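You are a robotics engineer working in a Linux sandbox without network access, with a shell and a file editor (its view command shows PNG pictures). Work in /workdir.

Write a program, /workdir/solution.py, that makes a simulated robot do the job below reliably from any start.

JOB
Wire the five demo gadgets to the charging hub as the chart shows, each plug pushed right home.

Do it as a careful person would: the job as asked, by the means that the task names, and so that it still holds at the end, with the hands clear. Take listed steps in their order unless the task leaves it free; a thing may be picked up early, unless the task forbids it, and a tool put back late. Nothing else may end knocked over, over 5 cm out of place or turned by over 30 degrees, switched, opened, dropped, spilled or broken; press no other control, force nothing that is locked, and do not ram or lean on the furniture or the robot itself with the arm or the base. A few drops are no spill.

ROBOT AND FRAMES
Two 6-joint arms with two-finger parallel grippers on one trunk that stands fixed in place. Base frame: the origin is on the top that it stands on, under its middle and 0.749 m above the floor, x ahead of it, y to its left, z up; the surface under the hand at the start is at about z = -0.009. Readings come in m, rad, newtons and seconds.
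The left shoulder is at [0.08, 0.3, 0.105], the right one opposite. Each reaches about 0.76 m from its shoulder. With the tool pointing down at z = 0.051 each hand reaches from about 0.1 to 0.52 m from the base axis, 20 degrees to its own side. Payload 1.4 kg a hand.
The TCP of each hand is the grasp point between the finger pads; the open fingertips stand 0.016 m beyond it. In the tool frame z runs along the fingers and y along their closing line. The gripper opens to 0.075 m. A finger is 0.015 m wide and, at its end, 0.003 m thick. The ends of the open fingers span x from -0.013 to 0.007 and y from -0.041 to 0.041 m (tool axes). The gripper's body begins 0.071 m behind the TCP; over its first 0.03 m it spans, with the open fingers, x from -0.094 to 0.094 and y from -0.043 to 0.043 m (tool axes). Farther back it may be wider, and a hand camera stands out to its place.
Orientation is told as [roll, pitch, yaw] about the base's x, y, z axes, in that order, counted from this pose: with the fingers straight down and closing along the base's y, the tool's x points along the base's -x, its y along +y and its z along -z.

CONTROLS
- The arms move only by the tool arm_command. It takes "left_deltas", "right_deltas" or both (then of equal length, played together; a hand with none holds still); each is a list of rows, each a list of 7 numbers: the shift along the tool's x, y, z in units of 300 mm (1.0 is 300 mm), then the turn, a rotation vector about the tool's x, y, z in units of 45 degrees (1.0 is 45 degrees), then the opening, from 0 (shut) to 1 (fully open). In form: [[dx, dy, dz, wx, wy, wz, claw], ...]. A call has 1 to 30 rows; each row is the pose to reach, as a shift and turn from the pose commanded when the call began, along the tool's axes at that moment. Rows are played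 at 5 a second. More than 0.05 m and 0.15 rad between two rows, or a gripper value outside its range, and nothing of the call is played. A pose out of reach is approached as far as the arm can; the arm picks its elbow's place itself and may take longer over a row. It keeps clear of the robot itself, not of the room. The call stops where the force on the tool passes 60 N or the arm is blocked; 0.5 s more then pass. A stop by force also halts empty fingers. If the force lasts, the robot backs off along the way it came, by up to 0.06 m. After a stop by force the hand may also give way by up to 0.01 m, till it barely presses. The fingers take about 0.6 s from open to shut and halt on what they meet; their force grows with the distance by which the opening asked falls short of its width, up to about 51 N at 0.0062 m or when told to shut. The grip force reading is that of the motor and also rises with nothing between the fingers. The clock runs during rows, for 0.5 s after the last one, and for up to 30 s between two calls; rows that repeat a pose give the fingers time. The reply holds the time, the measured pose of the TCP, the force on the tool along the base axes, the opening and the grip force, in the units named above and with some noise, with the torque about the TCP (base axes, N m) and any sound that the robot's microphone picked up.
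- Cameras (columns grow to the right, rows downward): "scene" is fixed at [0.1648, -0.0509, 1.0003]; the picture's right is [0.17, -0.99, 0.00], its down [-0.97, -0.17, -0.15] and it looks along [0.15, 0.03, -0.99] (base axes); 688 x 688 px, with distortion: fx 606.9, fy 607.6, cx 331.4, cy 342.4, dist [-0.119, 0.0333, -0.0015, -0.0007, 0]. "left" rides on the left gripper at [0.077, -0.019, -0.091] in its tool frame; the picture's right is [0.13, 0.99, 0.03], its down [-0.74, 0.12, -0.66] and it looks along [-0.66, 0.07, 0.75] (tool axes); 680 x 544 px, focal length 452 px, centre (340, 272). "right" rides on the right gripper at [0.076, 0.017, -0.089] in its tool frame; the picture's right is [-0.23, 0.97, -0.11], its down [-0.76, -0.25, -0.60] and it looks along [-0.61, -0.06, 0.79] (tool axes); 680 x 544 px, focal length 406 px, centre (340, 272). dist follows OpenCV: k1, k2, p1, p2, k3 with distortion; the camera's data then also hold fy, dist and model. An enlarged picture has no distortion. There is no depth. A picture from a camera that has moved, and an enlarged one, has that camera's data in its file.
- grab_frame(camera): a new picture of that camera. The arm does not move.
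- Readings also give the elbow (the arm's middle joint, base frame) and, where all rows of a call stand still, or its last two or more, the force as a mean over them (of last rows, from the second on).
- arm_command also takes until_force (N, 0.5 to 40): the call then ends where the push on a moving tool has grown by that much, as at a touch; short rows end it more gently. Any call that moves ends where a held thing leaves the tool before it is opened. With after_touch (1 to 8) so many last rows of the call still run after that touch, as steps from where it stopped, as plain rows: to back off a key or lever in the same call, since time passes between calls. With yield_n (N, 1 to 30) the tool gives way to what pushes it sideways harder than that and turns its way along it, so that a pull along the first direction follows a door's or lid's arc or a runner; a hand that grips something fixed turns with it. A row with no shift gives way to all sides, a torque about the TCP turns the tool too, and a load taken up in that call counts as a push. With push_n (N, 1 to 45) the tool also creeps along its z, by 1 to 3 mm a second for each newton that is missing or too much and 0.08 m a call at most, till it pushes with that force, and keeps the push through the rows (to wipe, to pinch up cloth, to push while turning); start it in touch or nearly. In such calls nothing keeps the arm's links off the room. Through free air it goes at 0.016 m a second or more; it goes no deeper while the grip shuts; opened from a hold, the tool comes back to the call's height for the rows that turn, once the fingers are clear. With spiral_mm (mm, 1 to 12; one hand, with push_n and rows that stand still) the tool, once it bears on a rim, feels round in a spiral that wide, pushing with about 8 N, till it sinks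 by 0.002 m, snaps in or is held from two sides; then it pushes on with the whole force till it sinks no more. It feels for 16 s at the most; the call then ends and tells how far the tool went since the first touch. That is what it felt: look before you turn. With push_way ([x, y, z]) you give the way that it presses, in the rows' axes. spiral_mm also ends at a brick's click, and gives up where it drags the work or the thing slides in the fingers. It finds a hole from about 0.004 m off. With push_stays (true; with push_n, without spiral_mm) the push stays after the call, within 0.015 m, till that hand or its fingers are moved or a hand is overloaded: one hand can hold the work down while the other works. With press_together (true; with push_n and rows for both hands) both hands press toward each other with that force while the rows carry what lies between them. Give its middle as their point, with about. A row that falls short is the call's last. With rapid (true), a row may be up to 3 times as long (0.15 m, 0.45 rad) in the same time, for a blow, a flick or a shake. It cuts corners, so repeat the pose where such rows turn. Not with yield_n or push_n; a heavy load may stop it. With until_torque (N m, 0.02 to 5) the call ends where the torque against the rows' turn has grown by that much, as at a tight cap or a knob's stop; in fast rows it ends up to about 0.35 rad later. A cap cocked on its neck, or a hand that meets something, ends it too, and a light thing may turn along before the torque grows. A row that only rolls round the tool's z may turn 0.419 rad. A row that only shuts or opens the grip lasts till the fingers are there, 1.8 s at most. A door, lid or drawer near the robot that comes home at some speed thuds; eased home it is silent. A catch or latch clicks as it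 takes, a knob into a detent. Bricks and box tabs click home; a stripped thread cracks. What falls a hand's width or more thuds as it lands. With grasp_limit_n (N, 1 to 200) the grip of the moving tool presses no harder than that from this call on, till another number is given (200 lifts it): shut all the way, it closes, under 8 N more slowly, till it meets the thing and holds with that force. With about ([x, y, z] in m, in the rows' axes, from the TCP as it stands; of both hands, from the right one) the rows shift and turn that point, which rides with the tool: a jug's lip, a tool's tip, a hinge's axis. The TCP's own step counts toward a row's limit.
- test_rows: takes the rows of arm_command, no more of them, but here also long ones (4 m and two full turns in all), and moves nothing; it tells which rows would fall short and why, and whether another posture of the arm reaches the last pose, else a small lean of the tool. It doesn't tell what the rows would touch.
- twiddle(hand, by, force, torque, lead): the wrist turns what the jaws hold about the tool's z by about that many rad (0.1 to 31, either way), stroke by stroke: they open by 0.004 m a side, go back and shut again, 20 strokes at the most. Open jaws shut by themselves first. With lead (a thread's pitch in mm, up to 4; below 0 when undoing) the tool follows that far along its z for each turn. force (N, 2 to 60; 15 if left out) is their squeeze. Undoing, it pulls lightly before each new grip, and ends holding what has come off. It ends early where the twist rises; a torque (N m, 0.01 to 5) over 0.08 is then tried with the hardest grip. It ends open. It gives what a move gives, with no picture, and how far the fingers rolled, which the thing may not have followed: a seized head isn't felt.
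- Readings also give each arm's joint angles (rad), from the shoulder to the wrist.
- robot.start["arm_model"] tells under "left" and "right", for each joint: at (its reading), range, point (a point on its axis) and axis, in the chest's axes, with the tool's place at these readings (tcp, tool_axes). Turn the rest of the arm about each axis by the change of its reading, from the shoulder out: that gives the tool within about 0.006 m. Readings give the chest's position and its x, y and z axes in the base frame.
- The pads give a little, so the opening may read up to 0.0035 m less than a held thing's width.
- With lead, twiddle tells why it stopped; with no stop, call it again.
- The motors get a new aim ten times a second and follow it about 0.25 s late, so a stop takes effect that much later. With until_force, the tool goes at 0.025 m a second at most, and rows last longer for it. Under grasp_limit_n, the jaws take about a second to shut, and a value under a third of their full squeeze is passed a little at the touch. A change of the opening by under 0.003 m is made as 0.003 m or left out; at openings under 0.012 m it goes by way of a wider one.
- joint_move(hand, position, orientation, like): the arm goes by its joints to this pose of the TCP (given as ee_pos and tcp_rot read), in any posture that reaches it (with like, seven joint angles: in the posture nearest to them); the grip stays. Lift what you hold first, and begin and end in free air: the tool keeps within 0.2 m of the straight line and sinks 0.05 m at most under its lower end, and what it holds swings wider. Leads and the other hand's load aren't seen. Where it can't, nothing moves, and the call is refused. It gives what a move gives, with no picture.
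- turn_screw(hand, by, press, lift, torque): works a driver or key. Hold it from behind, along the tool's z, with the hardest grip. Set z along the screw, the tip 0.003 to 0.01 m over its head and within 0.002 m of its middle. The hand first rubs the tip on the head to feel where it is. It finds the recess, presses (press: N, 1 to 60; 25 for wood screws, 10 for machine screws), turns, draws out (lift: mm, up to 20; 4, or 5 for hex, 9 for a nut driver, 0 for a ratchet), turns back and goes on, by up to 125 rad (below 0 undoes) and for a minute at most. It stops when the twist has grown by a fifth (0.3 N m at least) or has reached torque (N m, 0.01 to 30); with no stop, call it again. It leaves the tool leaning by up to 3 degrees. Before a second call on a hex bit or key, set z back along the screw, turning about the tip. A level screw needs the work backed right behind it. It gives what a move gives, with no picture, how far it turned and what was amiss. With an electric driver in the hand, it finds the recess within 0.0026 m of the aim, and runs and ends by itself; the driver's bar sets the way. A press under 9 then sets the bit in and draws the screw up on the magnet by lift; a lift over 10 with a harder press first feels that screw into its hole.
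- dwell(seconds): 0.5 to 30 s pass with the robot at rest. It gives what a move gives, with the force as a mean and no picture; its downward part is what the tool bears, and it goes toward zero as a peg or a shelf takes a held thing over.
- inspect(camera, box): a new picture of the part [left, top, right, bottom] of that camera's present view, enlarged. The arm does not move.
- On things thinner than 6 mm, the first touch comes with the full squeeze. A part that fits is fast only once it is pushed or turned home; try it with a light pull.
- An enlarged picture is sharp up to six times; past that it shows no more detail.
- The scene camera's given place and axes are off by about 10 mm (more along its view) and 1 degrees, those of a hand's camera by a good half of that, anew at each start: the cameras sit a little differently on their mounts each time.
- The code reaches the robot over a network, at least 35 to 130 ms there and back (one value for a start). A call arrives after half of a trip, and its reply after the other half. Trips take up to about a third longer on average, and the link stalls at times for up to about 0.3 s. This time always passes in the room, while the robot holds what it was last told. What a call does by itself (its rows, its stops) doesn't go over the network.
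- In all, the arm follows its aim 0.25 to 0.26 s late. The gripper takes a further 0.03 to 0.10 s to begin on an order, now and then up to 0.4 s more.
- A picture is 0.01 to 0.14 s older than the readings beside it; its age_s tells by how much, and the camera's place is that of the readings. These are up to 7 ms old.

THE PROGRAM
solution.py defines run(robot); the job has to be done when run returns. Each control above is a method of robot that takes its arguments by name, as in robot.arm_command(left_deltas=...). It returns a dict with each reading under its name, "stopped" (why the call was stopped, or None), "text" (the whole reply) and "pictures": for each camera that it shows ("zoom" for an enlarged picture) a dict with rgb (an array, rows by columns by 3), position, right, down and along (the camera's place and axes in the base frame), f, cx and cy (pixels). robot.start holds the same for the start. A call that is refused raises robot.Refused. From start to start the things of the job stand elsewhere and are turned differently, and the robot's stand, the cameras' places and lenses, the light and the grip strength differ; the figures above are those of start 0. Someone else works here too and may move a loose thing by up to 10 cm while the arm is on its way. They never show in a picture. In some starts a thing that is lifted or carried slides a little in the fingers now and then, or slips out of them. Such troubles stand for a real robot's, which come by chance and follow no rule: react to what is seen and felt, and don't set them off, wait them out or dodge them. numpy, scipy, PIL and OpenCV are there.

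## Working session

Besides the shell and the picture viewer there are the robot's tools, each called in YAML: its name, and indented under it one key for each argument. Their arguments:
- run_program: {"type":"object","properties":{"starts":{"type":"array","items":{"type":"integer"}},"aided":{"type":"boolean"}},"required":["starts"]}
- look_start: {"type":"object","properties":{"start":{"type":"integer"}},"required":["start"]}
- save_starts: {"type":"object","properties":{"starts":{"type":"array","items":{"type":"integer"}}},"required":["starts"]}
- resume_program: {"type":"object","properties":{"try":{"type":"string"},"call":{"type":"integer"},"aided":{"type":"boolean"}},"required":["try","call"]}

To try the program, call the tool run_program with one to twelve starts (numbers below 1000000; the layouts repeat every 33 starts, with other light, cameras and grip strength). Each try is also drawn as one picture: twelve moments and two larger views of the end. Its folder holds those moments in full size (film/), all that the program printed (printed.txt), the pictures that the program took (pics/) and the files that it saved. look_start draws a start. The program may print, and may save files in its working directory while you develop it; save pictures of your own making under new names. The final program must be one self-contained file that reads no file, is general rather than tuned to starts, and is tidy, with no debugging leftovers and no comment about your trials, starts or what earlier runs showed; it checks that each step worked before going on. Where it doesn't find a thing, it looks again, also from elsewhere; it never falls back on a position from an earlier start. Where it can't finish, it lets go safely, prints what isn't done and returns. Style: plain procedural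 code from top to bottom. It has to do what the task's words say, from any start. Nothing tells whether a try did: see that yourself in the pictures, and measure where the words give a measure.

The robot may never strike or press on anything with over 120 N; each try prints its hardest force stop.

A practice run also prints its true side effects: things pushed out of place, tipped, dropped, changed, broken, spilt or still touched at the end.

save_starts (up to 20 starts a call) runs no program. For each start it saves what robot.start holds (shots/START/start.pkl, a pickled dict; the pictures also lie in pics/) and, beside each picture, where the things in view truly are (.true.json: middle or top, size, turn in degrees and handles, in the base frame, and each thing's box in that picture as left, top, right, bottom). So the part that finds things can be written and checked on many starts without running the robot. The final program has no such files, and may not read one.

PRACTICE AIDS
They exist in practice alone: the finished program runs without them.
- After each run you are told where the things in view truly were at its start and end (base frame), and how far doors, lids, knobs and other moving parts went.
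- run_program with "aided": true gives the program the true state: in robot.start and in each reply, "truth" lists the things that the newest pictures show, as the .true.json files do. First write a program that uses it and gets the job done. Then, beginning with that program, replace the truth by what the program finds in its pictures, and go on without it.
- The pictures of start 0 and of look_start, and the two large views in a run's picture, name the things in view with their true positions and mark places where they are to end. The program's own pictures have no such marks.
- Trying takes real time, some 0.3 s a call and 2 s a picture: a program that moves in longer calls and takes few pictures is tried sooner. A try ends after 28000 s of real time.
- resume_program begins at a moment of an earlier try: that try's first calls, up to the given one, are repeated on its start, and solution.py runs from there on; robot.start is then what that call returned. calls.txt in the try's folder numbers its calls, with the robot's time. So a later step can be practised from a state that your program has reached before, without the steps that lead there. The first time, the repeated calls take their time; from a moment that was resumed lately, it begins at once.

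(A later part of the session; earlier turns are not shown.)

```bash
cd /workdir && cat src/j_plan.py
```

```text
# ---------------------------------------------------------------- keeping track of the plugs

def plug_size(world, kind):
    return PLUG_SIZE[kind] * world["scale"][kind]


def note_scale(world, kind, scale, spread):
    """Weigh a new measure of a kind of plug's scale against what is known of it."""
    world["scale weight"][kind] += spread ** -2
    world["scale"][kind] += (scale - world["scale"][kind]) * spread ** -2 / world["scale weight"][kind]


def socket_place(world, job):
    return world["rig"]["origin"] + world["rig"]["axes"] @ job["socket"]


def in_rig(world, points):
    return (points - world["rig"]["origin"]) @ world["rig"]["axes"]


def other_end(world, job):
    return next(other for other in world["jobs"] if other["lead"] == job["lead"] and other is not job)


def other_arm(world, arm):
    return next(other for other in world["arms"] if other is not arm)


def note_failure(job, way):
    job["misses"].append((job["plug"]["centre"], way))


def failures(job, centre, way=None):
    """How often the job's plug, lying here, has failed in this way or in any."""
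    return sum(way in (tried, None) and np.linalg.norm(place - centre) < 0.025 for place, tried in job["misses"])


def lying(world, centre, heading):
    return np.r_[centre[:2], world["table"] + 0.004], turn(UP * heading)


def doubt(world, job, plug):
    """How ill this plug, or None for a hidden one, suits the job."""
    if plug is None:
        return 2.6
    if job["done"]:
        return np.linalg.norm((plug["centre"] - socket_place(world, job))[:2]) / 0.012 - 1
    misfit = abs(plug["width"] - plug_size(world, job["kind"])[1]) / 0.005
    strayed = np.linalg.norm(plug["centre"] - job["plug"]["centre"]) / 0.15 if job["plug"] else 0
    misfit = min(misfit, 0.7) * np.interp(plug["score"], [1.35, 1.6], [0.2, 1])
    return misfit + min(strayed, 0.25) + 2.5 * (1.75 - plug["score"]) + 0.9 * failures(job, plug["centre"], "not there")


def pair_doubt(world, ends, pair):
    """The doubt of a lead's two plugs, less for each whose cord is seen to run to the other."""
    joined = sum(np.linalg.norm(a["cord"][-1] - b["centre"]) < 0.02 for a, b in (pair, pair[::-1]) if a and b)
    return doubt(world, ends[0], pair[0]) + doubt(world, ends[1], pair[1]) - 0.4 * joined


def note_plugs(world, layers, eye):
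    """Add the plugs in these table maps to those seen of each lead, and give each job its own."""
    for lead, (plugs, own) in enumerate(zip(world["plugs"], layers)):
        others, known = np.clip(layers.sum(0) - own, 0, 1), [plug for plug in plugs if plug["score"] > 1.4]
        plugs += [new for new in find_plugs(own, others, eye)[:4]
                  if all(np.linalg.norm(new["centre"] - plug["centre"]) > 0.08 for plug in known)]
        ends = [job for job in world["jobs"] if job["lead"] == lead]
        pairs = [(a, b) for a in plugs + [None] for b in plugs + [None]
                 if not a or not b or np.linalg.norm(a["centre"] - b["centre"]) > 0.025]
        pair = min(pairs, key=lambda pair: pair_doubt(world, ends, pair))
        if not any(pair):
            cord = longest_cord(world["layers"][lead], world["layers"].sum(0) - world["layers"][lead])
            if len(cord) > 20:
                pairs = itertools.permutations((hidden_plug(cord), None))
                pair = min(pairs, key=lambda pair: pair_doubt(world, ends, pair))
        for job, plug, other in zip(ends, pair, pair[::-1]):
            job["plug"] = hidden_plug(other["cord"][::-1]) if not plug and other and len(other["cord"]) > 15 else plug


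def seated_share(world, job, tiles):
    """How much of a plug's body shows, from above, at the job's socket."""
    area = patch(socket_place(world, job), world["rig"]["heading"], np.arange(-80, 41), np.arange(-60, 61))
    mask = colour_masks(mosaic(tiles, area), [world["hues"][job["lead"]]])[0]
    return cv2.blur(mask, (8, 22))[60:74, 52:69].max()


def drawn_out(world, job, tiles):
    """How far a plug has come out since it was first seen in its socket.

    At the hub a cord may cover one end of its body, so there a shift has to match both ends better.
    """
    area = patch(socket_place(world, job), world["rig"]["heading"], np.arange(-80, 40, 0.2), np.arange(-60, 61))
    mask = colour_masks(mosaic(tiles, area), [world["hues"][job["lead"]]], 0.23)[0].round()
    if job["seat"] is None:
        job["seat"] = mask[220:450, 48:73]
    shifts = np.arange(50, -1, -1)
    misfit = cv2.matchTemplate(mask[170:450, 44:77], job["seat"], cv2.TM_SQDIFF).min(1)
    return shifts[np.argmin(misfit + (6 if job["kind"] == "large" else 0.2) * shifts)] * 0.2 * MM


def look_from_above(world):
    """Find the leads and their plugs as they lie now, and check those that are plugged in."""
    for arm in world["arms"]:
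        park(world, arm)
    area = TABLE_MAP[::10, 30:-30:10]
    area = area[in_rig(world, area)[..., 0] < 0.1]
    tiles = take_tiles(world, area, 0.8 * MM)
    popped = any("pop" in arm["heard"] for arm in world["arms"])
    for job in world["jobs"]:
        if job["done"] and seated_share(world, job, tiles) < 0.8: print("SEAT", job["name"], seated_share(world, job, tiles), popped)  # DEV
        job["done"] = job["done"] and seated_share(world, job, tiles) > (0.6 if popped else 0.3)
        if job["done"]:
            job["drawn"] = drawn_out(world, job, tiles)
            if job["drawn"] > SEAT_PLAY: print("OUT", job["name"], mm(job["drawn"]))  # DEV
            job["done"] = bool(job["drawn"] < PLUG_SIZE[job["kind"]][4] / 2)
    for arm in world["arms"]:
        arm["heard"] = ""
    world["layers"], world["plugs"] = lead_layers(tiles, world["rig"], world["hues"]), [[] for _ in world["hues"]]
    note_plugs(world, world["layers"], tiles[0]["position"])
    dump("table", dict({k: v for k, v in world.items() if k not in ("robot", "arms", "view", "layers")}, tiles=tiles, hands=[dict({k: v for k, v in a.items() if k not in ("robot", "camera")}, mount=dict(a["camera"], rgb=None)) for a in world["arms"]], truth=dict(world["robot"].truth)))  # DEV


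def look_with_hands(world):
    """Search the table with the hands' cameras, for plugs that can't be seen from above."""
    for arm in world["arms"]:
        for picture in table_views(world, arm):
            note_plugs(world, lead_layers([picture], world["rig"], world["hues"]), picture["position"])


# ---------------------------------------------------------------- choosing the next step

def clutter(world, job, pose, behind, ahead, aside):
    """Share of the table round a place that other leads cover, finished ones twice; the distances are in mm."""
    area = patch(pose[0], heading_of(pose[1][:, 0]), np.arange(-behind, ahead + 1, 2), np.arange(-aside, aside + 1, 2))
    leads = [*range(len(world["layers"])), *finished_leads(world)]
    return sum(read_map(world["layers"][lead], area).mean() for lead in leads if lead != job["lead"])


def lies_under(world, job, lead, first=0):
    """Whether that lead lies across the job's cord, from this point of the cord on."""
    cord = job["plug"]["cord"][first:]
    points = np.linspace(cord[:-1], cord[1:], 5, endpoint=False).reshape(-1, 3)
    across = np.tile(np.cross(UP, np.diff(cord, axis=0)), (5, 1)) * 0.3
    own = np.max([read_map(world["layers"][job["lead"]], points + side * across) for side in (-1, 0, 1)], 0)
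    return np.sum((own < 0.5) & (read_map(world["layers"][lead], points) > 0.5)) > 1


def its_turn(world, job):
    """A lead's hub end goes in first, unless it has to be drawn far out, gadget end ahead."""
    other = other_end(world, job)
    if other["done"] or other["turns"] >= MOST_TURNS:
        return True
    hub, gadget = (job, other) if job["kind"] == "large" else (other, job)
    if hub["plug"] and gadget["plug"] and abs(gadget["socket"][1]) > FAR_ASIDE:
        ahead = in_rig(world, gadget["plug"]["centre"]) - in_rig(world, hub["plug"]["centre"])
        return job is (gadget if ahead[1] * gadget["socket"][1] > 0 else hub)
    return job is hub


def finished_leads(world):
    return {job["lead"] for job in world["jobs"] if job["done"] and other_end(world, job)["done"]}


def span(world, lead):
    """How far right and left a lead's two sockets are."""
    return sorted(job["socket"][1] for job in world["jobs"] if job["lead"] == lead)


def link_cost(world, lead, other):
    """Two leads that hang linked pull at each other the more, the farther apart their sockets are."""
    (low, high), (other_low, other_high) = span(world, lead), span(world, other)
    return 0.7 + max(other_low - high, low - other_high, 0) / 0.04


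def fence_cost(world, job, point):
    """The cost of lifting the job's plug from here through the loops of finished leads."""
    behind = patch(point, world["rig"]["heading"], np.arange(-140, 0), [-8, 0, 8])
    return sum(link_cost(world, job["lead"], lead) for lead in finished_leads(world)
               if np.median(read_map(world["layers"][lead], behind).max(0)) > 0.5)


def hemmed_in(world, job):
    """Whether the plug lies in a loop, or so near the sockets that leads plugged in there would bury it."""
    if not job["plug"] or job["turns"] > 3:
        return False
    u, v, _ = in_rig(world, job["plug"]["centre"])
    return (u > -0.055 and abs(v) < 0.28) or fence_cost(world, job, job["plug"]["centre"]) > 1


def burying_cost(world, job):
    """The cost of beginning a lead whose loop would come to lie on other plugs at the side of the hub."""
    outer = max(span(world, job["lead"]), key=abs)
    if abs(outer) < FAR_ASIDE or other_end(world, job)["done"]:
        return 0
    loose = [in_rig(world, end["plug"]["centre"]) for end in world["jobs"]
             if end["lead"] != job["lead"] and end["plug"] and not end["done"]]
    return (0, 2.5, 3.5)[min(sum(u > -0.15 and v * np.sign(outer) > 0.1 for u, v, _ in loose), 2)]


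def awkwardness(world, job):
    """Low for a plug that can be taken now without linking two leads, burying one or hiding a free port."""
    plug, other = job["plug"], other_end(world, job)
    if plug is None:
        return 20 + job["turns"]
    if not its_turn(world, job):
        return -3.2
    cost = 8 * clutter(world, job, lying(world, plug["centre"], plug["heading"]), 24, 16, 10) - other["done"]
    cost += burying_cost(world, job) + (-1.5 if 0 < job["turns"] < 4 else 0.3 * job["turns"])
    low, high = span(world, job["lead"])
    for end in world["jobs"]:
        if end["lead"] == job["lead"] or end["lead"] in finished_leads(world):
            continue
        if end["kind"] == "large" and lies_under(world, job, end["lead"]):
            cost += link_cost(world, job["lead"], end["lead"])
        if end["kind"] == "large" and job["kind"] != "large" and not end["done"]:
            cost += np.interp(end["socket"][1], [low - 0.07, low, high, high + 0.01], [0, 1.5, 1.5, 0])
            cost += 2 * (abs(end["socket"][1] - job["socket"][1]) < 0.025)
    u, v, _ = in_rig(world, plug["cord"]).T
    cost += np.interp(np.min(np.maximum(np.abs(v) - 0.12, 0) - u), [-0.01, 0.01, 0.2], [-1.5, 0, 2])
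    loose = [in_rig(world, end["plug"]["centre"]) for end in (job, other) if end["plug"] and not end["done"]]
    return cost - 1.5 * any(u > -0.1 and abs(v) < 0.13 for u, v, _ in loose) - 3 * hemmed_in(world, job)


def grip_pose(kind, tilt, reverse=False):
    """The hand's pose on a plug, in the plug's frame."""
    R = attitude(np.pi * reverse, tilt)
    return np.array([HEEL_BEHIND[kind] * (2 * reverse - 1), 0, -PLUG_SIZE[kind][2] / 2]) - R @ FINGER_HEEL, R


def nose_grip(kind, reverse):
    """The hand's pose on the front of a plug that stands on edge, with the rest of its body left for the other hand."""
    R, ahead = attitude(np.pi * reverse, 40 * DEG * reverse), 0.0275 if reverse else 0.0155
    return np.array([ahead - HEEL_BEHIND[kind], 0, -PLUG_SIZE[kind][1] / 2]) - R @ FINGER_HEEL, R


def hover_pose(pose):
    """From here the hand's camera sees what the hand is about to take."""
    return pose[0] + 0.045 * UP, pose[1] @ turn([0, 10 * DEG, 0])


def strain(world, arm, pose):
    """How near a grasp comes to the joints' limits and to obstacles; infinite if it can't be made."""
    poses = [pose, hover_pose(pose), raised(pose), raised(hover_pose(pose))]
    margin = min(joint_margin(arm, *each) for each in poses)
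    if margin < 0.1:
        return np.inf
    room = np.min(clearance(world, arm, poses, 0.022) - [0.002, 0.008, 0.015, 0.015])
    return np.inf if room < 0 else 3 * max(0.35 - margin, 0) + 80 * max(0.012 - room, 0)


def plugging_grips(world, job):
    """The arms and grips that can bring the job's plug to its socket, each with a cost."""
    rig, grips = world["rig"], []
    for arm in world["arms"]:
        for rank, tilt in enumerate(PLUGGING_TILTS[job["kind"]]):
            grip = grip_pose(job["kind"], tilt * DEG)
            poses = [chain((socket_place(world, job) + rig["axes"] @ offset, rig["axes"]), grip)
                     for offset in ([0.02, 0, 0.02], [-0.06, -0.03 * arm["side"], 0.02])]
            margin = min(joint_margin(arm, *pose) for pose in poses + [raised(poses[1])])
            grips.append((margin, 0.3 * (rank > 0) + 3 * max(0.45 - margin, 0), arm, grip))
    least = min(0.2, max(grip[0] for grip in grips))
    return [grip[1:] for grip in grips if grip[0] >= least]


def on_edge(world, job):
    """Whether the plug stands on a narrow side, by its width from above and by what the hands have found."""
    centre, narrow = job["plug"]["centre"], job["plug"]["width"] < 0.8 * plug_size(world, job["kind"])[1]
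    return job["kind"] != "round" and failures(job, centre, "on edge") + narrow > failures(job, centre, "flat")


def lifting_grips(world, job):
    """The plugging grips or, for a plug on edge, those of the other hand, which will hand it over.

    The better giver is the one on the side to which the cord bends: it turns that bend away from the taker's camera.
    """
    grips, plug = plugging_grips(world, job), job["plug"]
    if not on_edge(world, job):
        return grips
    bend = (plug["cord"][:12][-1] - plug["centre"]) @ turn(UP * plug["heading"])[:, 1]
    givers = [other_arm(world, arm) for arm in world["arms"] if any(arm is taker for _, taker, _ in grips)]
    return [(0.3 * reverse + 0.7 * (bend * arm["side"] < -0.012), arm, nose_grip(job["kind"], reverse))
            for arm in givers for reverse in (False, True)]


def cord_reaches(world, job, point, used):
    """Whether the cord, less this much of it, reaches from its other end to the point."""
    other = other_end(world, job)
    anchor = socket_place(world, other) - 0.05 * world["rig"]["axes"][:, 0]
    return not other["done"] or np.linalg.norm(point - anchor) < CORD_REACH - used


def cord_pull(world, job, centre):
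    """The heading to which its stiff cord turns a plug that is laid here, and a cost for slack or twist in the cord."""
    rig, plug, other = world["rig"], job["plug"], other_end(world, job)
    if not other["done"]:
        way = centre - plug["cord"][:21][-1]
        return heading_of(way), 8 * max(0.11 - np.linalg.norm(way), 0)
    tail = socket_place(world, other) - 0.035 * rig["axes"][:, 0]
    (u, v, _), side = (centre - tail) @ rig["axes"], (plug["centre"] - tail) @ rig["axes"][:, 1]
    corner = (CORD_ROUND_CORNER ** 2 - u * u - v * v) / (2 * (CORD_ROUND_CORNER + u))
    twist = 20 * min(abs(side), 0.06) * (side * v < 0)
    return rig["heading"] + np.arctan2(v, u + corner), 6 * max(0.16 - np.hypot(u, v), 0) + twist


def laying_places(world, job):
    """Poses in which the plug could be laid down for a better grip, each with a cost, the cheapest first."""
    rig, plug, anchored, places = world["rig"], job["plug"], other_end(world, job)["done"], []
    centres = patch(rig["origin"], rig["heading"], np.arange(-75, -230, -25), np.arange(-275, 276, 25))
    for centre in centres.reshape(-1, 3):
        natural, cost = cord_pull(world, job, centre)
        cost += 3 * np.linalg.norm(centre - plug["centre"]) + 0.4 * failures(job, centre)
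        cost += fence_cost(world, job, centre) + 1.5 * max(abs(wrap(natural - plug["heading"])) - 1.7, 0)
        for heading in rig["heading"] + np.arange(-120, 121, 20) * DEG:
            pose, bend = lying(world, centre, heading), abs(wrap(heading - natural))
            if centre[0] > 0.13 and bend < 1.4 and cord_reaches(world, job, pose[0] - 0.035 * pose[1][:, 0], 0.025):
                crowded = 15 * clutter(world, job, pose, 30, 26, 20) + 3 * clutter(world, job, pose, 130, -30, 16)
                places.append((cost + crowded + max(1.2 * (bend - 0.25) if anchored else 0.7 * (bend - 0.45), 0), pose))
    places.sort(key=lambda place: place[0])
    grips = lifting_grips(world, job)
    limit = 0.8 + min(cost for cost, _, _ in grips)

    def handy(p, R):
        return any(all(cost + strain(world, arm, chain((p, R @ turn(UP * off)), grip)) < limit for off in (-0.3, 0.3))
                   for cost, arm, grip in grips)

    if not its_turn(world, job):
        return [(cost, pose) for cost, pose in places if in_rig(world, pose[0])[0] < -0.09]
    chosen = []
    for cost, (p, R) in itertools.islice((place for place in places if handy(*place[1])), 120):
        # A cord that is fast at its other end turns the plug part of the way back.
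        further = np.clip(0.7 * wrap(heading_of(R[:, 0]) - plug["heading"]), -0.6, 0.6) * anchored
        chosen.append((cost, (p, turn(UP * further) @ R)))
    return chosen + [(3 + cost, pose) for cost, pose in places[::3] if np.linalg.norm(pose[0] - plug["centre"]) > 0.06]


def tugging_places(world, job, spot, length):
    """Poses to which the cord, held so far from the plug, could be drawn to free it; with costs, the cheapest first."""
    centre, places = job["plug"]["centre"], []
    above = [layer for lead, layer in enumerate(world["layers"])
             if lies_under(world, job, lead) or lead in finished_leads(world)]
    for angle, distance in itertools.product(np.arange(-80, 81, 20) * DEG, (0.04, 0.07, 0.11, 0.16)):
        heading = heading_of(centre - spot[0]) + angle
        landing, end = (lying(world, centre - far * turn(UP * heading)[:, 0], heading)
                        for far in (distance, distance + length))
        u, v, _ = in_rig(world, landing[0])
        astray = max(u + 0.08, 0) + max(0.15 - landing[0][0], 0) + max(abs(v) - 0.22, 0)
        if end[0][0] > 0.08 and abs(in_rig(world, end[0])[1]) < 0.3 and cord_reaches(world, job, end[0], length - 0.03):
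            cost = 0.3 * abs(angle) + 2 * distance + 20 * astray + 12 * clutter(world, job, landing, 40, 20, 16)
            # The nearer to the sockets, the higher the cords hang, and the more surely the hand would hook them.
            way = np.linspace(spot[0], end[0], 100)
            risk = np.interp(in_rig(world, way)[:, 0], [-0.11, -0.07], [2, 5])
            cost += sum(np.max(risk * (read_map(layer, way).ravel() > 0.5)) for layer in above)
            places.append((cost + 1.5 * fence_cost(world, job, landing[0]), (end[0], spot[1])))
    return sorted(places, key=lambda place: place[0])


def laying_pose(world, arm, places, grip):
    """The first of the places that the hand reaches with this grip: its cost and the hand's pose."""
    poses = ((cost, chain(place, grip)) for cost, place in places)
    return next((choice for choice in poses if strain(world, arm, choice[1]) < 0.7), (np.inf, None))


def meeting(world, job, giver, grip):
    """The other hand's step of taking the plug that the giver holds flat in the air; None if they can't meet."""
    rig, side, taker, steps = world["rig"], giver["side"], other_arm(world, giver), []
    taking = next(each for _, arm, each in plugging_grips(world, job) if arm is taker)
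    centres = patch(rig["origin"] + MEETING_HEIGHT * UP, rig["heading"], [-80, -120, -160], np.arange(-150, 151, 50))
    for centre, heading, roll in itertools.product(centres.reshape(-1, 3), (0, 25, 50, 75), (0, 15)):
        spot = centre, turn(UP * side * heading * DEG) @ turn([side * roll * DEG, 0, 0])
        offer = chain((centre, spot[1] @ turn([-side * 90 * DEG, 0, 0])), grip)
        cost = strain(world, giver, offer) + strain(world, taker, chain(spot, taking))
        if cost < np.inf and cord_reaches(world, job, centre - 0.035 * spot[1][:, 0], 0):
            steps.append({"action": "take over", "arm": taker, "grip": taking, "spot": spot, "offer": offer,
                          "cost": cost + 2 * np.linalg.norm(centre - job["plug"]["centre"]) - 0.01 * roll})
    steps.sort(key=lambda step: step["cost"])
    return next((step for step in steps[:8] if within_reach(world, giver, step["offer"])
                 and within_reach(world, taker, chain(step["spot"], taking))), None)


def holds_on(world, job):
    """Where the lead can be gripped to move the job's plug: each a cost, the action, the spot and how far off it is."""
    other, cord = other_end(world, job), job["plug"]["cord"]
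    for end, cost, action, length in ((job, 0, "shift", 0), (other, 1.5, "drag", LEAD_LENGTH)):
        if not end["done"] and end["plug"] and end["plug"]["score"]:
            pose = lying(world, end["plug"]["centre"], end["plug"]["heading"])
            cost += 25 * clutter(world, job, pose, 24, 16, 9) + fence_cost(world, job, pose[0])
            yield cost, action, pose, length
    for k in range(3, min(len(cord) - 2, 55), 3):
        spot = lying(world, cord[k], heading_of(cord[k - 2] - cord[k + 2]))
        if read_map(world["layers"][job["lead"]], cord[k - 1:k + 2]).mean() > 0.4:
            cost = 1.3 + 0.03 * k + 15 * clutter(world, job, spot, 10, 10, 9) + fence_cost(world, job, spot[0])
            cost += 1.5 * sum(lies_under(world, job, lead, k) for lead in finished_leads(world))
            yield cost + 30 * max(0.13 - spot[0][0], 0), "tug", spot, 0.02 + 0.005 * k


def ways_to_take(world, job):
    """Each way to take the job's plug: its cost, the action, arm and grip, the spot and how far off that is."""
    for cost, action, (p, R), length in holds_on(world, job):
        if action == "shift" and its_turn(world, job):
            for extra, arm, grip in lifting_grips(world, job):
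                yield cost + extra, "hand over" if on_edge(world, job) else "plug in", arm, grip, (p, R), 0
        kind = other_end(world, job)["kind"] if action == "drag" else job["kind"]
        for tilt, reverse, roll in itertools.product((0, 20, 38), (False, True), (0, 12, -12, 21, -21)):
            # Rolled over, the hand may close with one finger above a cord or a wide plug.
            extra = 1 + 0.1 * reverse + 0.006 * tilt + 0.03 * abs(roll) + 2.5 * (abs(roll) > 12 and kind == "large")
            extra += (2 * (tilt > 20) + 0.07 * abs(roll)) * (action == "tug")
            grip, spot = grip_pose(kind, tilt * DEG, reverse), (p, R @ turn([roll * DEG, 0, 0]))
            for arm in world["arms"]:
                yield cost + extra, action, arm, grip, spot, length


def plan_step(world, job):
    """The best way to take the plug: straight to its socket, or to a better place by its body or its cord."""
    best, places = {"cost": np.inf}, {}
    for cost, action, arm, grip, spot, length in sorted(ways_to_take(world, job), key=lambda way: way[0]):
        if cost >= best["cost"]:
            break
        step, poses = {"action": action, "arm": arm, "grip": grip, "spot": spot}, [chain(spot, grip)]
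        cost += strain(world, arm, poses[0]) + 0.8 * failures(job, job["plug"]["centre"], action + arm["name"])
        if action == "hand over" and cost < best["cost"]:
            step["next"] = meeting(world, job, arm, grip)
            cost += 0 if step["next"] else np.inf
        elif action != "plug in" and cost < best["cost"]:
            if length not in places:
                places[length] = tugging_places(world, job, spot, length) if length else laying_places(world, job)
            extra, step["lay"] = laying_pose(world, arm, places[length], grip)
            cost, poses = cost + 0.6 * extra, poses + [step["lay"]]
        if cost < best["cost"] and all(within_reach(world, arm, pose) for pose in poses):
            best = dict(step, cost=cost)
    return best if best["cost"] < np.inf else None
```

```bash
cd /workdir && cat src/k_act.py
```

```text
# ---------------------------------------------------------------- taking and laying down

def set_fingers(arm, opening):
    play(arm, [arm["aim"]] * 3, opening)


def pinch(arm, width):
    """Close the fingers on a thing so wide. A rolled hand rests on one finger, and gets time to sink as they close."""
    if abs(arm["aim"][1][2, 1]) > 0.1:
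        set_fingers(arm, width + 0.002)
    set_fingers(arm, 0)


def roll_of(pose):
    """How far a plug is rolled from lying on either broad side."""
    return wrap(2 * np.arctan2(pose[1][2, 1], pose[1][2, 2])) / 2


def grasp_pose(world, step, pose):
    """The hand's pose on a plug that lies so, following its slope and roll as far as the room and the plan allow."""
    arm, planned, roll = step["arm"], roll_of(step["spot"]), roll_of(pose)
    _, slope, heading = Rotation.from_matrix(pose[1]).as_euler("xyz")
    if step["action"] == "hand over":
        roll = np.clip(roll - np.copysign(90 * DEG, roll), -22 * DEG, 22 * DEG)
    else:
        most = np.clip(abs(roll) - 14 * DEG, 22 * DEG, 30 * DEG) * (abs(roll) < HALF_ROLLED[1])
        roll = np.clip(roll, -most, most)
    for share, steepest in itertools.product((1, 0.7, 0.3), (35, 22, 10) if step["action"] == "plug in" else (10,)):
        angles = planned if abs(planned) > DEG else share * roll, np.clip(slope, -3 * DEG, steepest * DEG), heading
        p, R = chain((pose[0], Rotation.from_euler("xyz", angles).as_matrix()), step["grip"])
        if joint_margin(arm, p, R) > 0.05 and clearance(world, arm, [(p, R)], 0.022)[0] > 0:
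            break
    return p - arm["overreach"] * np.cross(R[:, 1], UP), R


def spot_plug(world, arm, job, expected):
    """Pose of the job's plug under the hovering hand and how well it fits; None if it isn't there."""
    picture = look(arm, expected[0], 1.5)
    masks = colour_masks(picture["rgb"], world["hues"], 0.13)
    spot = thickest_spot(picture, masks[job["lead"]], masks.sum(0) - masks[job["lead"]], expected[0], 0.045)
    dump("spot", (picture, world["hues"], job, plug_size(world, job["kind"]), expected))  # DEV
    if spot is None:
        print("  no spot")  # DEV
        return None

    def best_fit(kind):
        hue, size = world["hues"][job["lead"]], plug_size(world, kind)
        best, spread = (None, None, 0), np.r_[0.02, 0.02, 0.01, np.array([12, 6, 15]) * DEG]
        for roll in (0, 30, -30) if kind == "round" else (0, 90, 45, -45):
            if best[2] < 0.78:
                R = expected[1] @ turn([roll * DEG, 0, 0])
                fit = fit_plug(picture, hue, size, (spot, R), (expected[0], R), spread)
                best = fit if fit[2] > best[2] * 1.12 else best
        return best

    own, other = best_fit(job["kind"]), other_end(world, job)
    rival = 0 if other["done"] else best_fit(other["kind"])[2]
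    if own[2]: print("  spot", mm((own[0] - expected[0]) @ expected[1], 0), dg(turn_vector(expected[1].T @ own[1]), 0), own[2], rival)  # DEV
    return None if own[2] < 0.25 or rival > max(own[2] + 0.1, 0.78) else (own[:2], own[2])


def across_width(world, arm, kind):
    """Whether the fingers have closed on a plug's width; a round one may be held by its edges too."""
    return -0.0015 < arm["gap"] + PAD_GIVE - plug_size(world, kind)[1] < (0.003 if kind == "round" else 0.0015)


def unrolled(R):
    """A held plug's axes, rolled so that its width lies along the fingers' closing line."""
    return R @ turn([np.arctan2(R[1, 2], R[1, 1]), 0, 0])


def held_plug(world, arm, job, held):
    """Pose of the plug in the hand's frame, starting from where it was; None if the fingers don't hold it."""
    kind, hue, size = job["kind"], world["hues"][job["lead"]], plug_size(world, job["kind"])
    if not across_width(world, arm, kind):
        print("  gap wrong", mm(arm["gap"]))  # DEV
        return None
    picture = look(arm, place_of(arm, arm["lean"] @ FINGER_HEEL), 3.2)
    hand = picture["p"], picture["R"]
    by_edges = kind == "round" and arm["gap"] > size[1]
    start = chain(hand, (held[0], held[1] @ turn([45 * DEG * by_edges, 0, 0])))
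    spread = np.r_[0.005, 0.002, 0.004, np.array([12 if kind == "round" else 5, 8, 3]) * DEG]
    *pose, agreement = fit_plug(picture, hue, size, start, start, spread, gripper_mask(picture, 0.001))
    dump("held", (picture, world["hues"][job["lead"]], size, start))  # DEV
    if agreement < 0.28:
        print("  held poor", agreement)  # DEV
        return None
    p, R = chain(inverse(hand), pose)
    eye, scale = arm["camera"]["position"] + arm["camera shift"], world["scale"][kind]
    if abs(R[1, 2]) < 0.05:
        # Held flat, the plug lies midway between the fingers; where it seems to lie aside, its size is misjudged.
        note_scale(world, kind, scale * (1 + np.clip(p[1] / eye[1], -0.05, 0.05)), 0.3 * MM / abs(eye[1]))
    held = eye + (p - eye) * world["scale"][kind] / scale, unrolled(R) if kind == "round" else R
    print("  held", mm(heel_and_tilt(held)[0]), dg(turn_vector(R.T @ FINGERS_DOWN)), agreement, "gap", mm(arm["gap"]), round(world["scale"][kind], 3))  # DEV
    return held


def heel_and_tilt(held):
    """The fingers' heel in the frame of the plug that they hold, and how far they lean along it."""
    p, R = inverse(held)
    return p + R @ FINGER_HEEL, np.arctan2(R[0, 2], -R[2, 2])


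def grip_error(held, grip):
    """How far the plug sits from where it should in the fingers; up to 1 is good."""
    (heel, tilt), (right_heel, right_tilt) = heel_and_tilt(held), heel_and_tilt(inverse(grip))
    along, _, up = heel - right_heel
    return max(along / 0.0035, -along / 0.004, up / 0.0022, abs(held[1][1, 2]) / 0.3,
               (right_tilt - tilt) / (8 * DEG), (tilt - right_tilt) / (46 * DEG - right_tilt))


def close_on_plug(world, job, step, pose):
    """Find the plug anew from just above it, and close the fingers on it. Returns its pose in the hand, or None."""
    arm, size, grasp = step["arm"], plug_size(world, job["kind"]), grasp_pose(world, step, pose)
    way = line(arm["aim"], grasp, 0.02) + [(grasp[0] - 0.008 * UP, grasp[1]), raised(grasp)]
    if min(joint_margin(arm, *each) for each in way) < 0.02 or not can_follow(arm, way):
        print("  out of reach")  # DEV
        note_failure(job, step["action"] + arm["name"])
        return None
    close_in(arm, grasp, size[1] + FINGER_PLAY)
    picture = look(arm, pose[0], 2.6)
    hue, spread = world["hues"][job["lead"]], np.r_[0.006, 0.006, 0.006, np.array([6, 3, 4]) * DEG]
    before = pose  # DEV
    *pose, agreement = fit_plug(picture, hue, size, pose, pose, spread, gripper_mask(picture, 0.001))
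    print("  refit", mm((pose[0] - before[0]) @ before[1]), dg(turn_vector(before[1].T @ pose[1])), agreement); dump("refit", (picture, world["hues"][job["lead"]], size, before))  # DEV
    grasp = grasp_pose(world, step, pose)
    if agreement < 0.2 or joint_margin(arm, *grasp) < 0.02:
        return None
    lower(arm, grasp, -0.001 if step["action"] == "take over" else 0.0015)
    pinch(arm, size[1])
    return chain(inverse(grasp), pose)


def take_plug(world, job, step, pose):
    """Take the plug by its body, again if it sits badly for plugging in. Returns its pose in the hand, or None."""
    arm, action, kind = step["arm"], step["action"], job["kind"]
    for tolerance in (1, 1.3, np.inf):
        held = close_on_plug(world, job, step, pose)
        if held is None:
            return None
        hand, size = (arm["p"], arm["R"]), plug_size(world, kind)
        if action == "hand over" and arm["gap"] > size[2] + 0.002:
            print("  gap flat")  # DEV
            note_failure(job, "flat")
            return None
        if action in ("shift", "drag", "hand over"):
            if (0.0008 if action == "hand over" else 0.0055) < arm["gap"] < size[1] + 0.003:
                if not across_width(world, arm, kind): print("  gap odd", mm(arm["gap"]), dg(roll_of(pose)))  # DEV
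                return held
        elif across_width(world, arm, kind):
            if action == "plug in":
                move(arm, hand[0] + 0.03 * UP, step=0.012)
            held = held[0], unrolled(held[1])
            seen = held_plug(world, arm, job, held)
            if seen:
                arm["overreach"] += 0.5 * np.clip(heel_and_tilt(seen)[0][0] + HEEL_BEHIND[kind], -0.005, 0.005)
            if not seen or grip_error(seen, step["grip"]) < tolerance:
                return (seen or held) if across_width(world, arm, kind) else None
            if action == "plug in":
                lower(arm, hand, -0.001)
            pose = chain((arm["p"], arm["R"]), seen)
        elif action == "plug in" and abs(arm["gap"] + PAD_GIVE - size[2]) < 0.001:
            print("  gap edge")  # DEV
            note_failure(job, "on edge")
            return None
        if not across_width(world, arm, kind): print("  gap", mm(arm["gap"])); dump("badgap", look(arm, place_of(arm, FINGER_HEEL), 2.5))  # DEV
        set_fingers(arm, size[1] + FINGER_PLAY)
    return None


def take_cord(world, arm, job, spot, grip):
    """Close the fingers on the job's cord near this spot."""
    picture = look(arm, spot[0], 1.5)
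    across = np.arange(-35, 35.1, 0.5)
    area = patch(spot[0], heading_of(spot[1][:, 0]), np.arange(-4, 5), across)
    mask = colour_masks(picture["rgb"], [world["hues"][job["lead"]]])[0]
    cover = ndimage.gaussian_filter1d(sample(mask, project(picture, area)).mean(0), 3)
    best = np.argmax(cover - 0.005 * np.abs(across))
    print("  cord at", across[best], round(float(cover[best]), 2))  # DEV
    if cover[best] < 0.3:
        return False
    grasp = chain((area[4, best], spot[1]), grip)
    close_in(arm, grasp, 0.018)
    lower(arm, grasp, 0.02)
    pinch(arm, 0.005)
    print("  cord gap", mm(arm["gap"]))  # DEV
    return arm["gap"] < 0.005


def let_go(arm):
    """Open the fingers a little and draw them back along their length."""
    set_fingers(arm, max(arm["gap"] + 0.01, 0.016))
    move(arm, arm["aim"][0] - 0.03 * arm["aim"][1][:, 2], step=0.01)


def back_off(world, arm):
    """Draw the hand straight back from the sockets."""
    move(arm, arm["p"] - world["rig"]["axes"][:, 0] * max(in_rig(world, arm["p"])[0] + 0.1, 0), step=0.02)


def lay_down(world, arm, pose, height):
    """Carry what the hand holds at this height to the pose, and leave it on the table."""
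    if travel(world, arm, (pose[0] + 0.02 * UP, pose[1]), height=height):
        lower(arm, pose, 0.02)
    let_go(arm)


def lay_plug(world, arm, pose, grip, height):
    """Lay a plug down from behind, so that its cord trails in line with it."""
    ahead = chain(pose, inverse(grip))[1][:, 0]
    starts = [(pose[0] - run * ahead + 0.03 * UP, pose[1]) for run in (0.07, 0.05, 0.03)]
    start = next((each for each in starts if strain(world, arm, each) < 0.7 and within_reach(world, arm, each)), None)
    if start:
        travel(world, arm, start, height=height)
    lay_down(world, arm, pose, 0.03 if start else height)


def put_back(world, job, arm, grip, spot):
    """Lay a plug that didn't go in where it can be taken again, or else at the spot that it came from."""
    pose = laying_pose(world, arm, laying_places(world, job), grip)[1]
    lay_plug(world, arm, pose if pose and within_reach(world, arm, pose) else chain(spot, grip), grip, CARRY_HEIGHT)


# ---------------------------------------------------------------- plugging in

def plugging_pose(world, arm, job, held, tip_place):
    """The tool's pose that holds the plug square to the sockets with its tip here, and that tip in the tool's frame.

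    The hand leans back a little more where it would meet a tall gadget before the plug is home.
    """
    size, (heel, tilt) = plug_size(world, job["kind"]), heel_and_tilt(held)
    needed = np.interp(size[0] / 2 - heel[0], *TILT_AT_TALL_GADGET) * (job["kind"] == "small")
    axes = world["rig"]["axes"] @ turn([0, -np.clip(needed - tilt, 0, 3 * DEG), 0])
    tip = chain((np.zeros(3), arm["lean"]), chain(held, (np.array([size[0] / 2 + size[4], 0, 0]), np.eye(3))))
    return chain((tip_place, axes), inverse(tip)), tip[0]


def sighting_offset(world, arm, job, held):
    """Where to set the plug's tip on the face so that the camera sees the socket over the plug, between the fingers."""
    size = plug_size(world, job["kind"])
    eye = (arm["camera"]["position"] + arm["camera shift"] - held[0]) @ held[1]
    notch = np.array([0, 0, (size[2] + SOCKET_SIZE[job["kind"]][1]) / 2 + 0.0018])
    stretch = (size[0] / 2 + size[4] - eye[0]) / (size[0] / 2 - np.array([0, 0.01, 0]) - eye[0])
    return world["rig"]["axes"] @ ((eye + (notch - eye) * stretch) * [0, -1, -1])


def pass_loops(world, arm, job):
    """Carry the plug round the finished loops that lie over its cord, so that it doesn't wrap them."""
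    if any(lies_under(world, job, lead) and link_cost(world, job["lead"], lead) > 1 for lead in finished_leads(world)):
        rig = world["rig"]
        start = in_rig(world, arm["p"])[1]
        for v in (0.7 * start + 0.3 * job["socket"][1], 0.25 * start + 0.75 * np.clip(job["socket"][1], -0.1, 0.1)):
            p = np.maximum(rig["origin"] + rig["axes"] @ [-0.2, v, 0.05], [0.15, -1, -1])
            pose = p, attitude(heading_of(outward(arm, p)), 35 * DEG)
            if cord_reaches(world, job, p, -0.03) and strain(world, arm, pose) < 0.7 and within_reach(world, arm, pose):
                print("  around")  # DEV
                travel(world, arm, pose, height=p[2])


def viewing_poses(world, arm, job, held, socket):
    """Poses that hold the plug aside from its socket. Those near the arm's base come last, and nearer the socket."""
    axes, aside, poses = world["rig"]["axes"], -np.sign(arm["camera"]["position"][1]), []
    for u, v, w in ((-35, 24, 13 if job["kind"] == "large" else 20), (-35, -38, 30), (-30, 40, 25), (-45, 25, 45)):
        p, R = plugging_pose(world, arm, job, held, socket + axes @ [u, v * aside, w] * MM)[0]
        lack = max(0.005 - clearance({"table": world["table"]}, arm, [(p, R)], arm["gap"])[0], 0)
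        poses.append((lack, (p + axes[:, 0] * min(lack, -u * MM - 0.016), R)))
    return [pose for _, pose in sorted(poses, key=lambda choice: choice[0])]


def first_look(world, arm, job, held):
    """Hold the plug aside and find its socket. Returns the plug's pose in the hand, the socket and the camera's place.

    A socket that cords hide from all sides is taken to be in line with the others, until it is seen from close by.
    """
    rig, kind = world["rig"], job["kind"]
    expected, best = arm["origin"] + rig["axes"] @ job["socket"], (0.63, None, None)
    for pose in viewing_poses(world, arm, job, held, expected):
        travel(world, arm, pose)
        take_lean(arm, rig)
        seen = held_plug(world, arm, job, held)
        picture = look(arm, expected, 3.5)
        socket, score = find_socket(picture, rig, kind, world["scale"][kind], expected, 0.02)
        print("  socket", mm((socket - expected) @ rig["axes"]), round(float(score), 2)); dump("first", (picture, rig, kind, world["scale"][kind], expected))  # DEV
        if score < 0.8:
            socket = on_face(rig, picture["position"], socket, expected)
        confirmed = best[1] is not None and np.linalg.norm(((socket - best[1]) @ rig["axes"])[1:]) < 0.006
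        best = max(best, (score, socket, picture["position"]), key=lambda sighting: sighting[0])
        if arm["gap"] < 0.006 or (seen and (best[0] > 0.75 or confirmed)):
            break
    return (seen, expected, picture["position"]) if best[1] is None else (seen, *best[1:])


def sight_socket(world, arm, job, held, socket, eye):
    """Set the plug's tip on the face under the socket, and find the socket anew from there.

    None if something holds the hand back.
    """
    rig, kind = world["rig"], job["kind"]
    log = []  # DEV
    for _ in range(5):
        pose, tip = plugging_pose(world, arm, job, held, socket + sighting_offset(world, arm, job, held))
        error = poke(arm, pose, tip, rig["axes"][:, 0]) @ rig["axes"]
        socket = on_face(rig, eye, socket, place_of(arm, tip))
        log.append(mm(error))  # DEV
        if (np.abs(error) < [0.002, 0.0012, 0.0012]).all() or np.linalg.norm(error) > 0.025:
            break
    print("  sight", *log)  # DEV
    if np.linalg.norm(error) > 0.01:
        return None
    picture = look(arm, socket - 0.008 * UP, 3.2)
    p, R = chain((picture["p"], picture["R"]), held)
    body = cv2.convexHull(project(picture, p + body_points(plug_size(world, kind)) @ R.T).astype(np.int32))
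    hidden = cv2.fillConvexPoly(gripper_mask(picture, 0.0004), body, 1)
    seen, score = find_socket(picture, rig, kind, world["scale"][kind], socket, 0.006, hidden)
    print("  close", mm((seen - socket) @ rig["axes"]), round(float(score), 2)); dump("close", (picture, rig, kind, world["scale"][kind], socket, seen, held))  # DEV
    return seen if score > 0.56 else socket


def push_home(world, arm, job, held, target):
    """Set the plug's tip on the target, wiggle it in and push. Returns "home", "stuck" or "missed"."""
    axes = world["rig"]["axes"]
    inward, left, _ = axes.T
    pose, tip = plugging_pose(world, arm, job, held, target)

    def depth():
        return (place_of(arm, tip) - target) @ inward

    def push(*efforts):
        aims = []
        for ahead, aside, nod in efforts:
            R = turn(-left * nod * DEG) @ pose[1]
            resting = target + arm["lag"] + depth() * inward - R @ tip, R
            aims.append(wound_up(arm, resting, tip, ahead * inward + aside * left))
        play(arm, through([arm["aim"]] + aims))
        log.append((efforts[len(efforts) // 2][0], *mm((place_of(arm, tip) - target) @ axes)))  # DEV

    log = []  # DEV
    for count in range(6):
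        error = poke(arm, pose, tip, inward) @ axes
        log.append(mm(error))  # DEV
        if error[0] > 0.0012 or (np.abs(error[1:]) < np.array([1.0, 0.5]) * (1 + 0.15 * count) * MM).all():
            break
    print("  poke", *log); log = []  # DEV
    snaps, rim = arm["heard"].count("snap"), np.clip(error[0], -0.0008, 0) + 0.001
    push(*[(2, sway, 0) for sway in SWAYS], *[(force, 0, 0) for force in (5, 8, 11, 14, 14)])
    for force in PUSHES + (None,):
        push((6, 0, 0), (2, 0, 0))
        if arm["heard"].count("snap") > snaps or depth() < rim or force is None:
            break
        nod = 3 * (force > PUSHES[0])
        push((force / 2, 0, -nod), (force, 0, -nod), (force, 1.5, nod), (force, -1.5, nod), (PUSHES[0], 0, 0))
    outcome = "home" if arm["heard"].count("snap") > snaps else "stuck" if force is None else "missed"
    print("  push", outcome, *log, spy(world, arm, job, outcome))  # DEV
    push((0, 0, 0))
    for force in PULLS:
        if outcome != "home" and depth() > rim - 0.0005:
            push((-force / 2, 0, 0), (-force, 1, 0), (-force, -1, 0), (-force, 0, 0))
            print("  pulled", mm(depth()))  # DEV
    return outcome


def plug_in(world, arm, job, held, grip):
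    """Bring the held plug to its socket and push it home."""
    arm["lag"] = world["rig"]["axes"] @ USUAL_LAG
    pass_loops(world, arm, job)
    for heights in TRIAL_HEIGHTS:
        held, socket, eye = first_look(world, arm, job, held)
        if not held or grip_error(held, grip) > 1.8:
            break
        socket = sight_socket(world, arm, job, held, socket, eye)
        if socket is None:
            break
        for height in heights:
            outcome = push_home(world, arm, job, held, socket + UP * height * MM)
            if outcome == "home":
                return True
            if outcome == "stuck":
                break
        move(arm, arm["p"] - 0.02 * world["rig"]["axes"][:, 0], arm["R"], 0.01)
    return False


def seat_firmly(world, arm, job):
    """Push the held plug to the bottom of its socket, as it may have snapped fast just short of that."""
    rest, inward = arm["aim"], world["rig"]["axes"][:, 0]
    before = place_of(arm, FINGERTIP)  # DEV
    play(arm, through([rest] + [wound_up(arm, rest, FINGERTIP, force * inward) for force in FIRM_PUSH]))
    print("  firm", mm((place_of(arm, FINGERTIP) - before) @ world["rig"]["axes"]), mm(arm["gap"]))  # DEV
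    job.update(done=True, hold=(arm, arm["p"], arm["R"]), seat=None)


def seat_again(world, job):
    """Take a plug that its cord has drawn out a little, just where the hand let go of it, and push it back."""
    (arm, p, R), width = job["hold"], plug_size(world, job["kind"])[1]
    grasp = p - max(job["drawn"], 0.002) * world["rig"]["axes"][:, 0], R
    job["pushes"] += 1
    print("AGAIN", job["name"], mm(job["drawn"]))  # DEV
    if travel(world, arm, (grasp[0] - 0.05 * R[:, 2], R), width + 1.5 * FINGER_PLAY):
        close_in(arm, grasp, arm["opening"])
        lower(arm, grasp, -0.0025)
        pinch(arm, width)
        print("  regrip", mm(arm["gap"] + PAD_GIVE - width))  # DEV
        if arm["gap"] + PAD_GIVE > width - 0.0015:
            seat_firmly(world, arm, job)
        let_go(arm)


# ---------------------------------------------------------------- one step

def pick_up(world, job, step):
    """Take hold at the planned spot. Returns the plug's pose in the hand or whether the cord is held."""
    arm, action = step["arm"], step["action"]
    arm["lean"] = np.eye(3)
    if not travel(world, arm, hover_pose(chain(step["spot"], step["grip"])), 0.03):
        return None
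    if action == "tug":
        return take_cord(world, arm, job, step["spot"], step["grip"])
    end = other_end(world, job) if action == "drag" else job
    pose, agreement = spot_plug(world, arm, end, step["spot"]) or (None, 0)
    if action == "take over":
        return pose and take_plug(world, job, step, pose)
    if pose is None:
        note_failure(end, "not there")
        return None
    if end is job and its_turn(world, job) and job["kind"] != "round" and agreement > 0.75:
        roll, standing = abs(roll_of(pose)), on_edge(world, job)
        if roll < HALF_ROLLED[0] if standing else roll > HALF_ROLLED[1]:
            note_failure(job, "flat" if standing else "on edge")
            return None
    return take_plug(world, end, step, pose)


def hand_over(world, job, step):
    """Pass the plug to the other hand and return its pose there, or lay it down again and return None."""
    giver, taker = step["arm"], step["next"]["arm"]
    if travel(world, giver, step["next"]["offer"]):
        held = pick_up(world, job, step["next"])
        print("  handed", bool(held))  # DEV
        empty = giver if held else taker
        let_go(empty)
        move(empty, empty["aim"][0] - 0.04 * empty["aim"][1][:, 2])
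        park(world, empty)
        if held:
            return held
    put_back(world, job, giver, step["grip"], step["spot"])
    return None


def carry_out(world, job, step):
    """Do one planned step, and note where it failed."""
    arm, grip, action = step["arm"], step["grip"], step["action"]
    note_failure(job, action + arm["name"])
    held = pick_up(world, job, step)
    if not held:
        return let_go(arm)
    job["misses"] = [miss for miss in job["misses"] if miss[1] not in ("on edge", "flat")]
    if action in ("tug", "drag"):
        return lay_down(world, arm, step["lay"], 0.035)
    if action == "shift":
        return lay_plug(world, arm, step["lay"], grip, 0.055)
    if action == "hand over":
        arm, grip, held = step["next"]["arm"], step["next"]["grip"], hand_over(world, job, step)
    if held and grip_error(held, grip) < 1.6 and plug_in(world, arm, job, held, grip):
        seat_firmly(world, arm, job)
        let_go(arm)
    elif held and arm["gap"] > 0.005:
        put_back(world, job, arm, grip, step["spot"])
    elif held and arm["gap"] > 0.0005:
        back_off(world, arm)
        let_go(arm)
```

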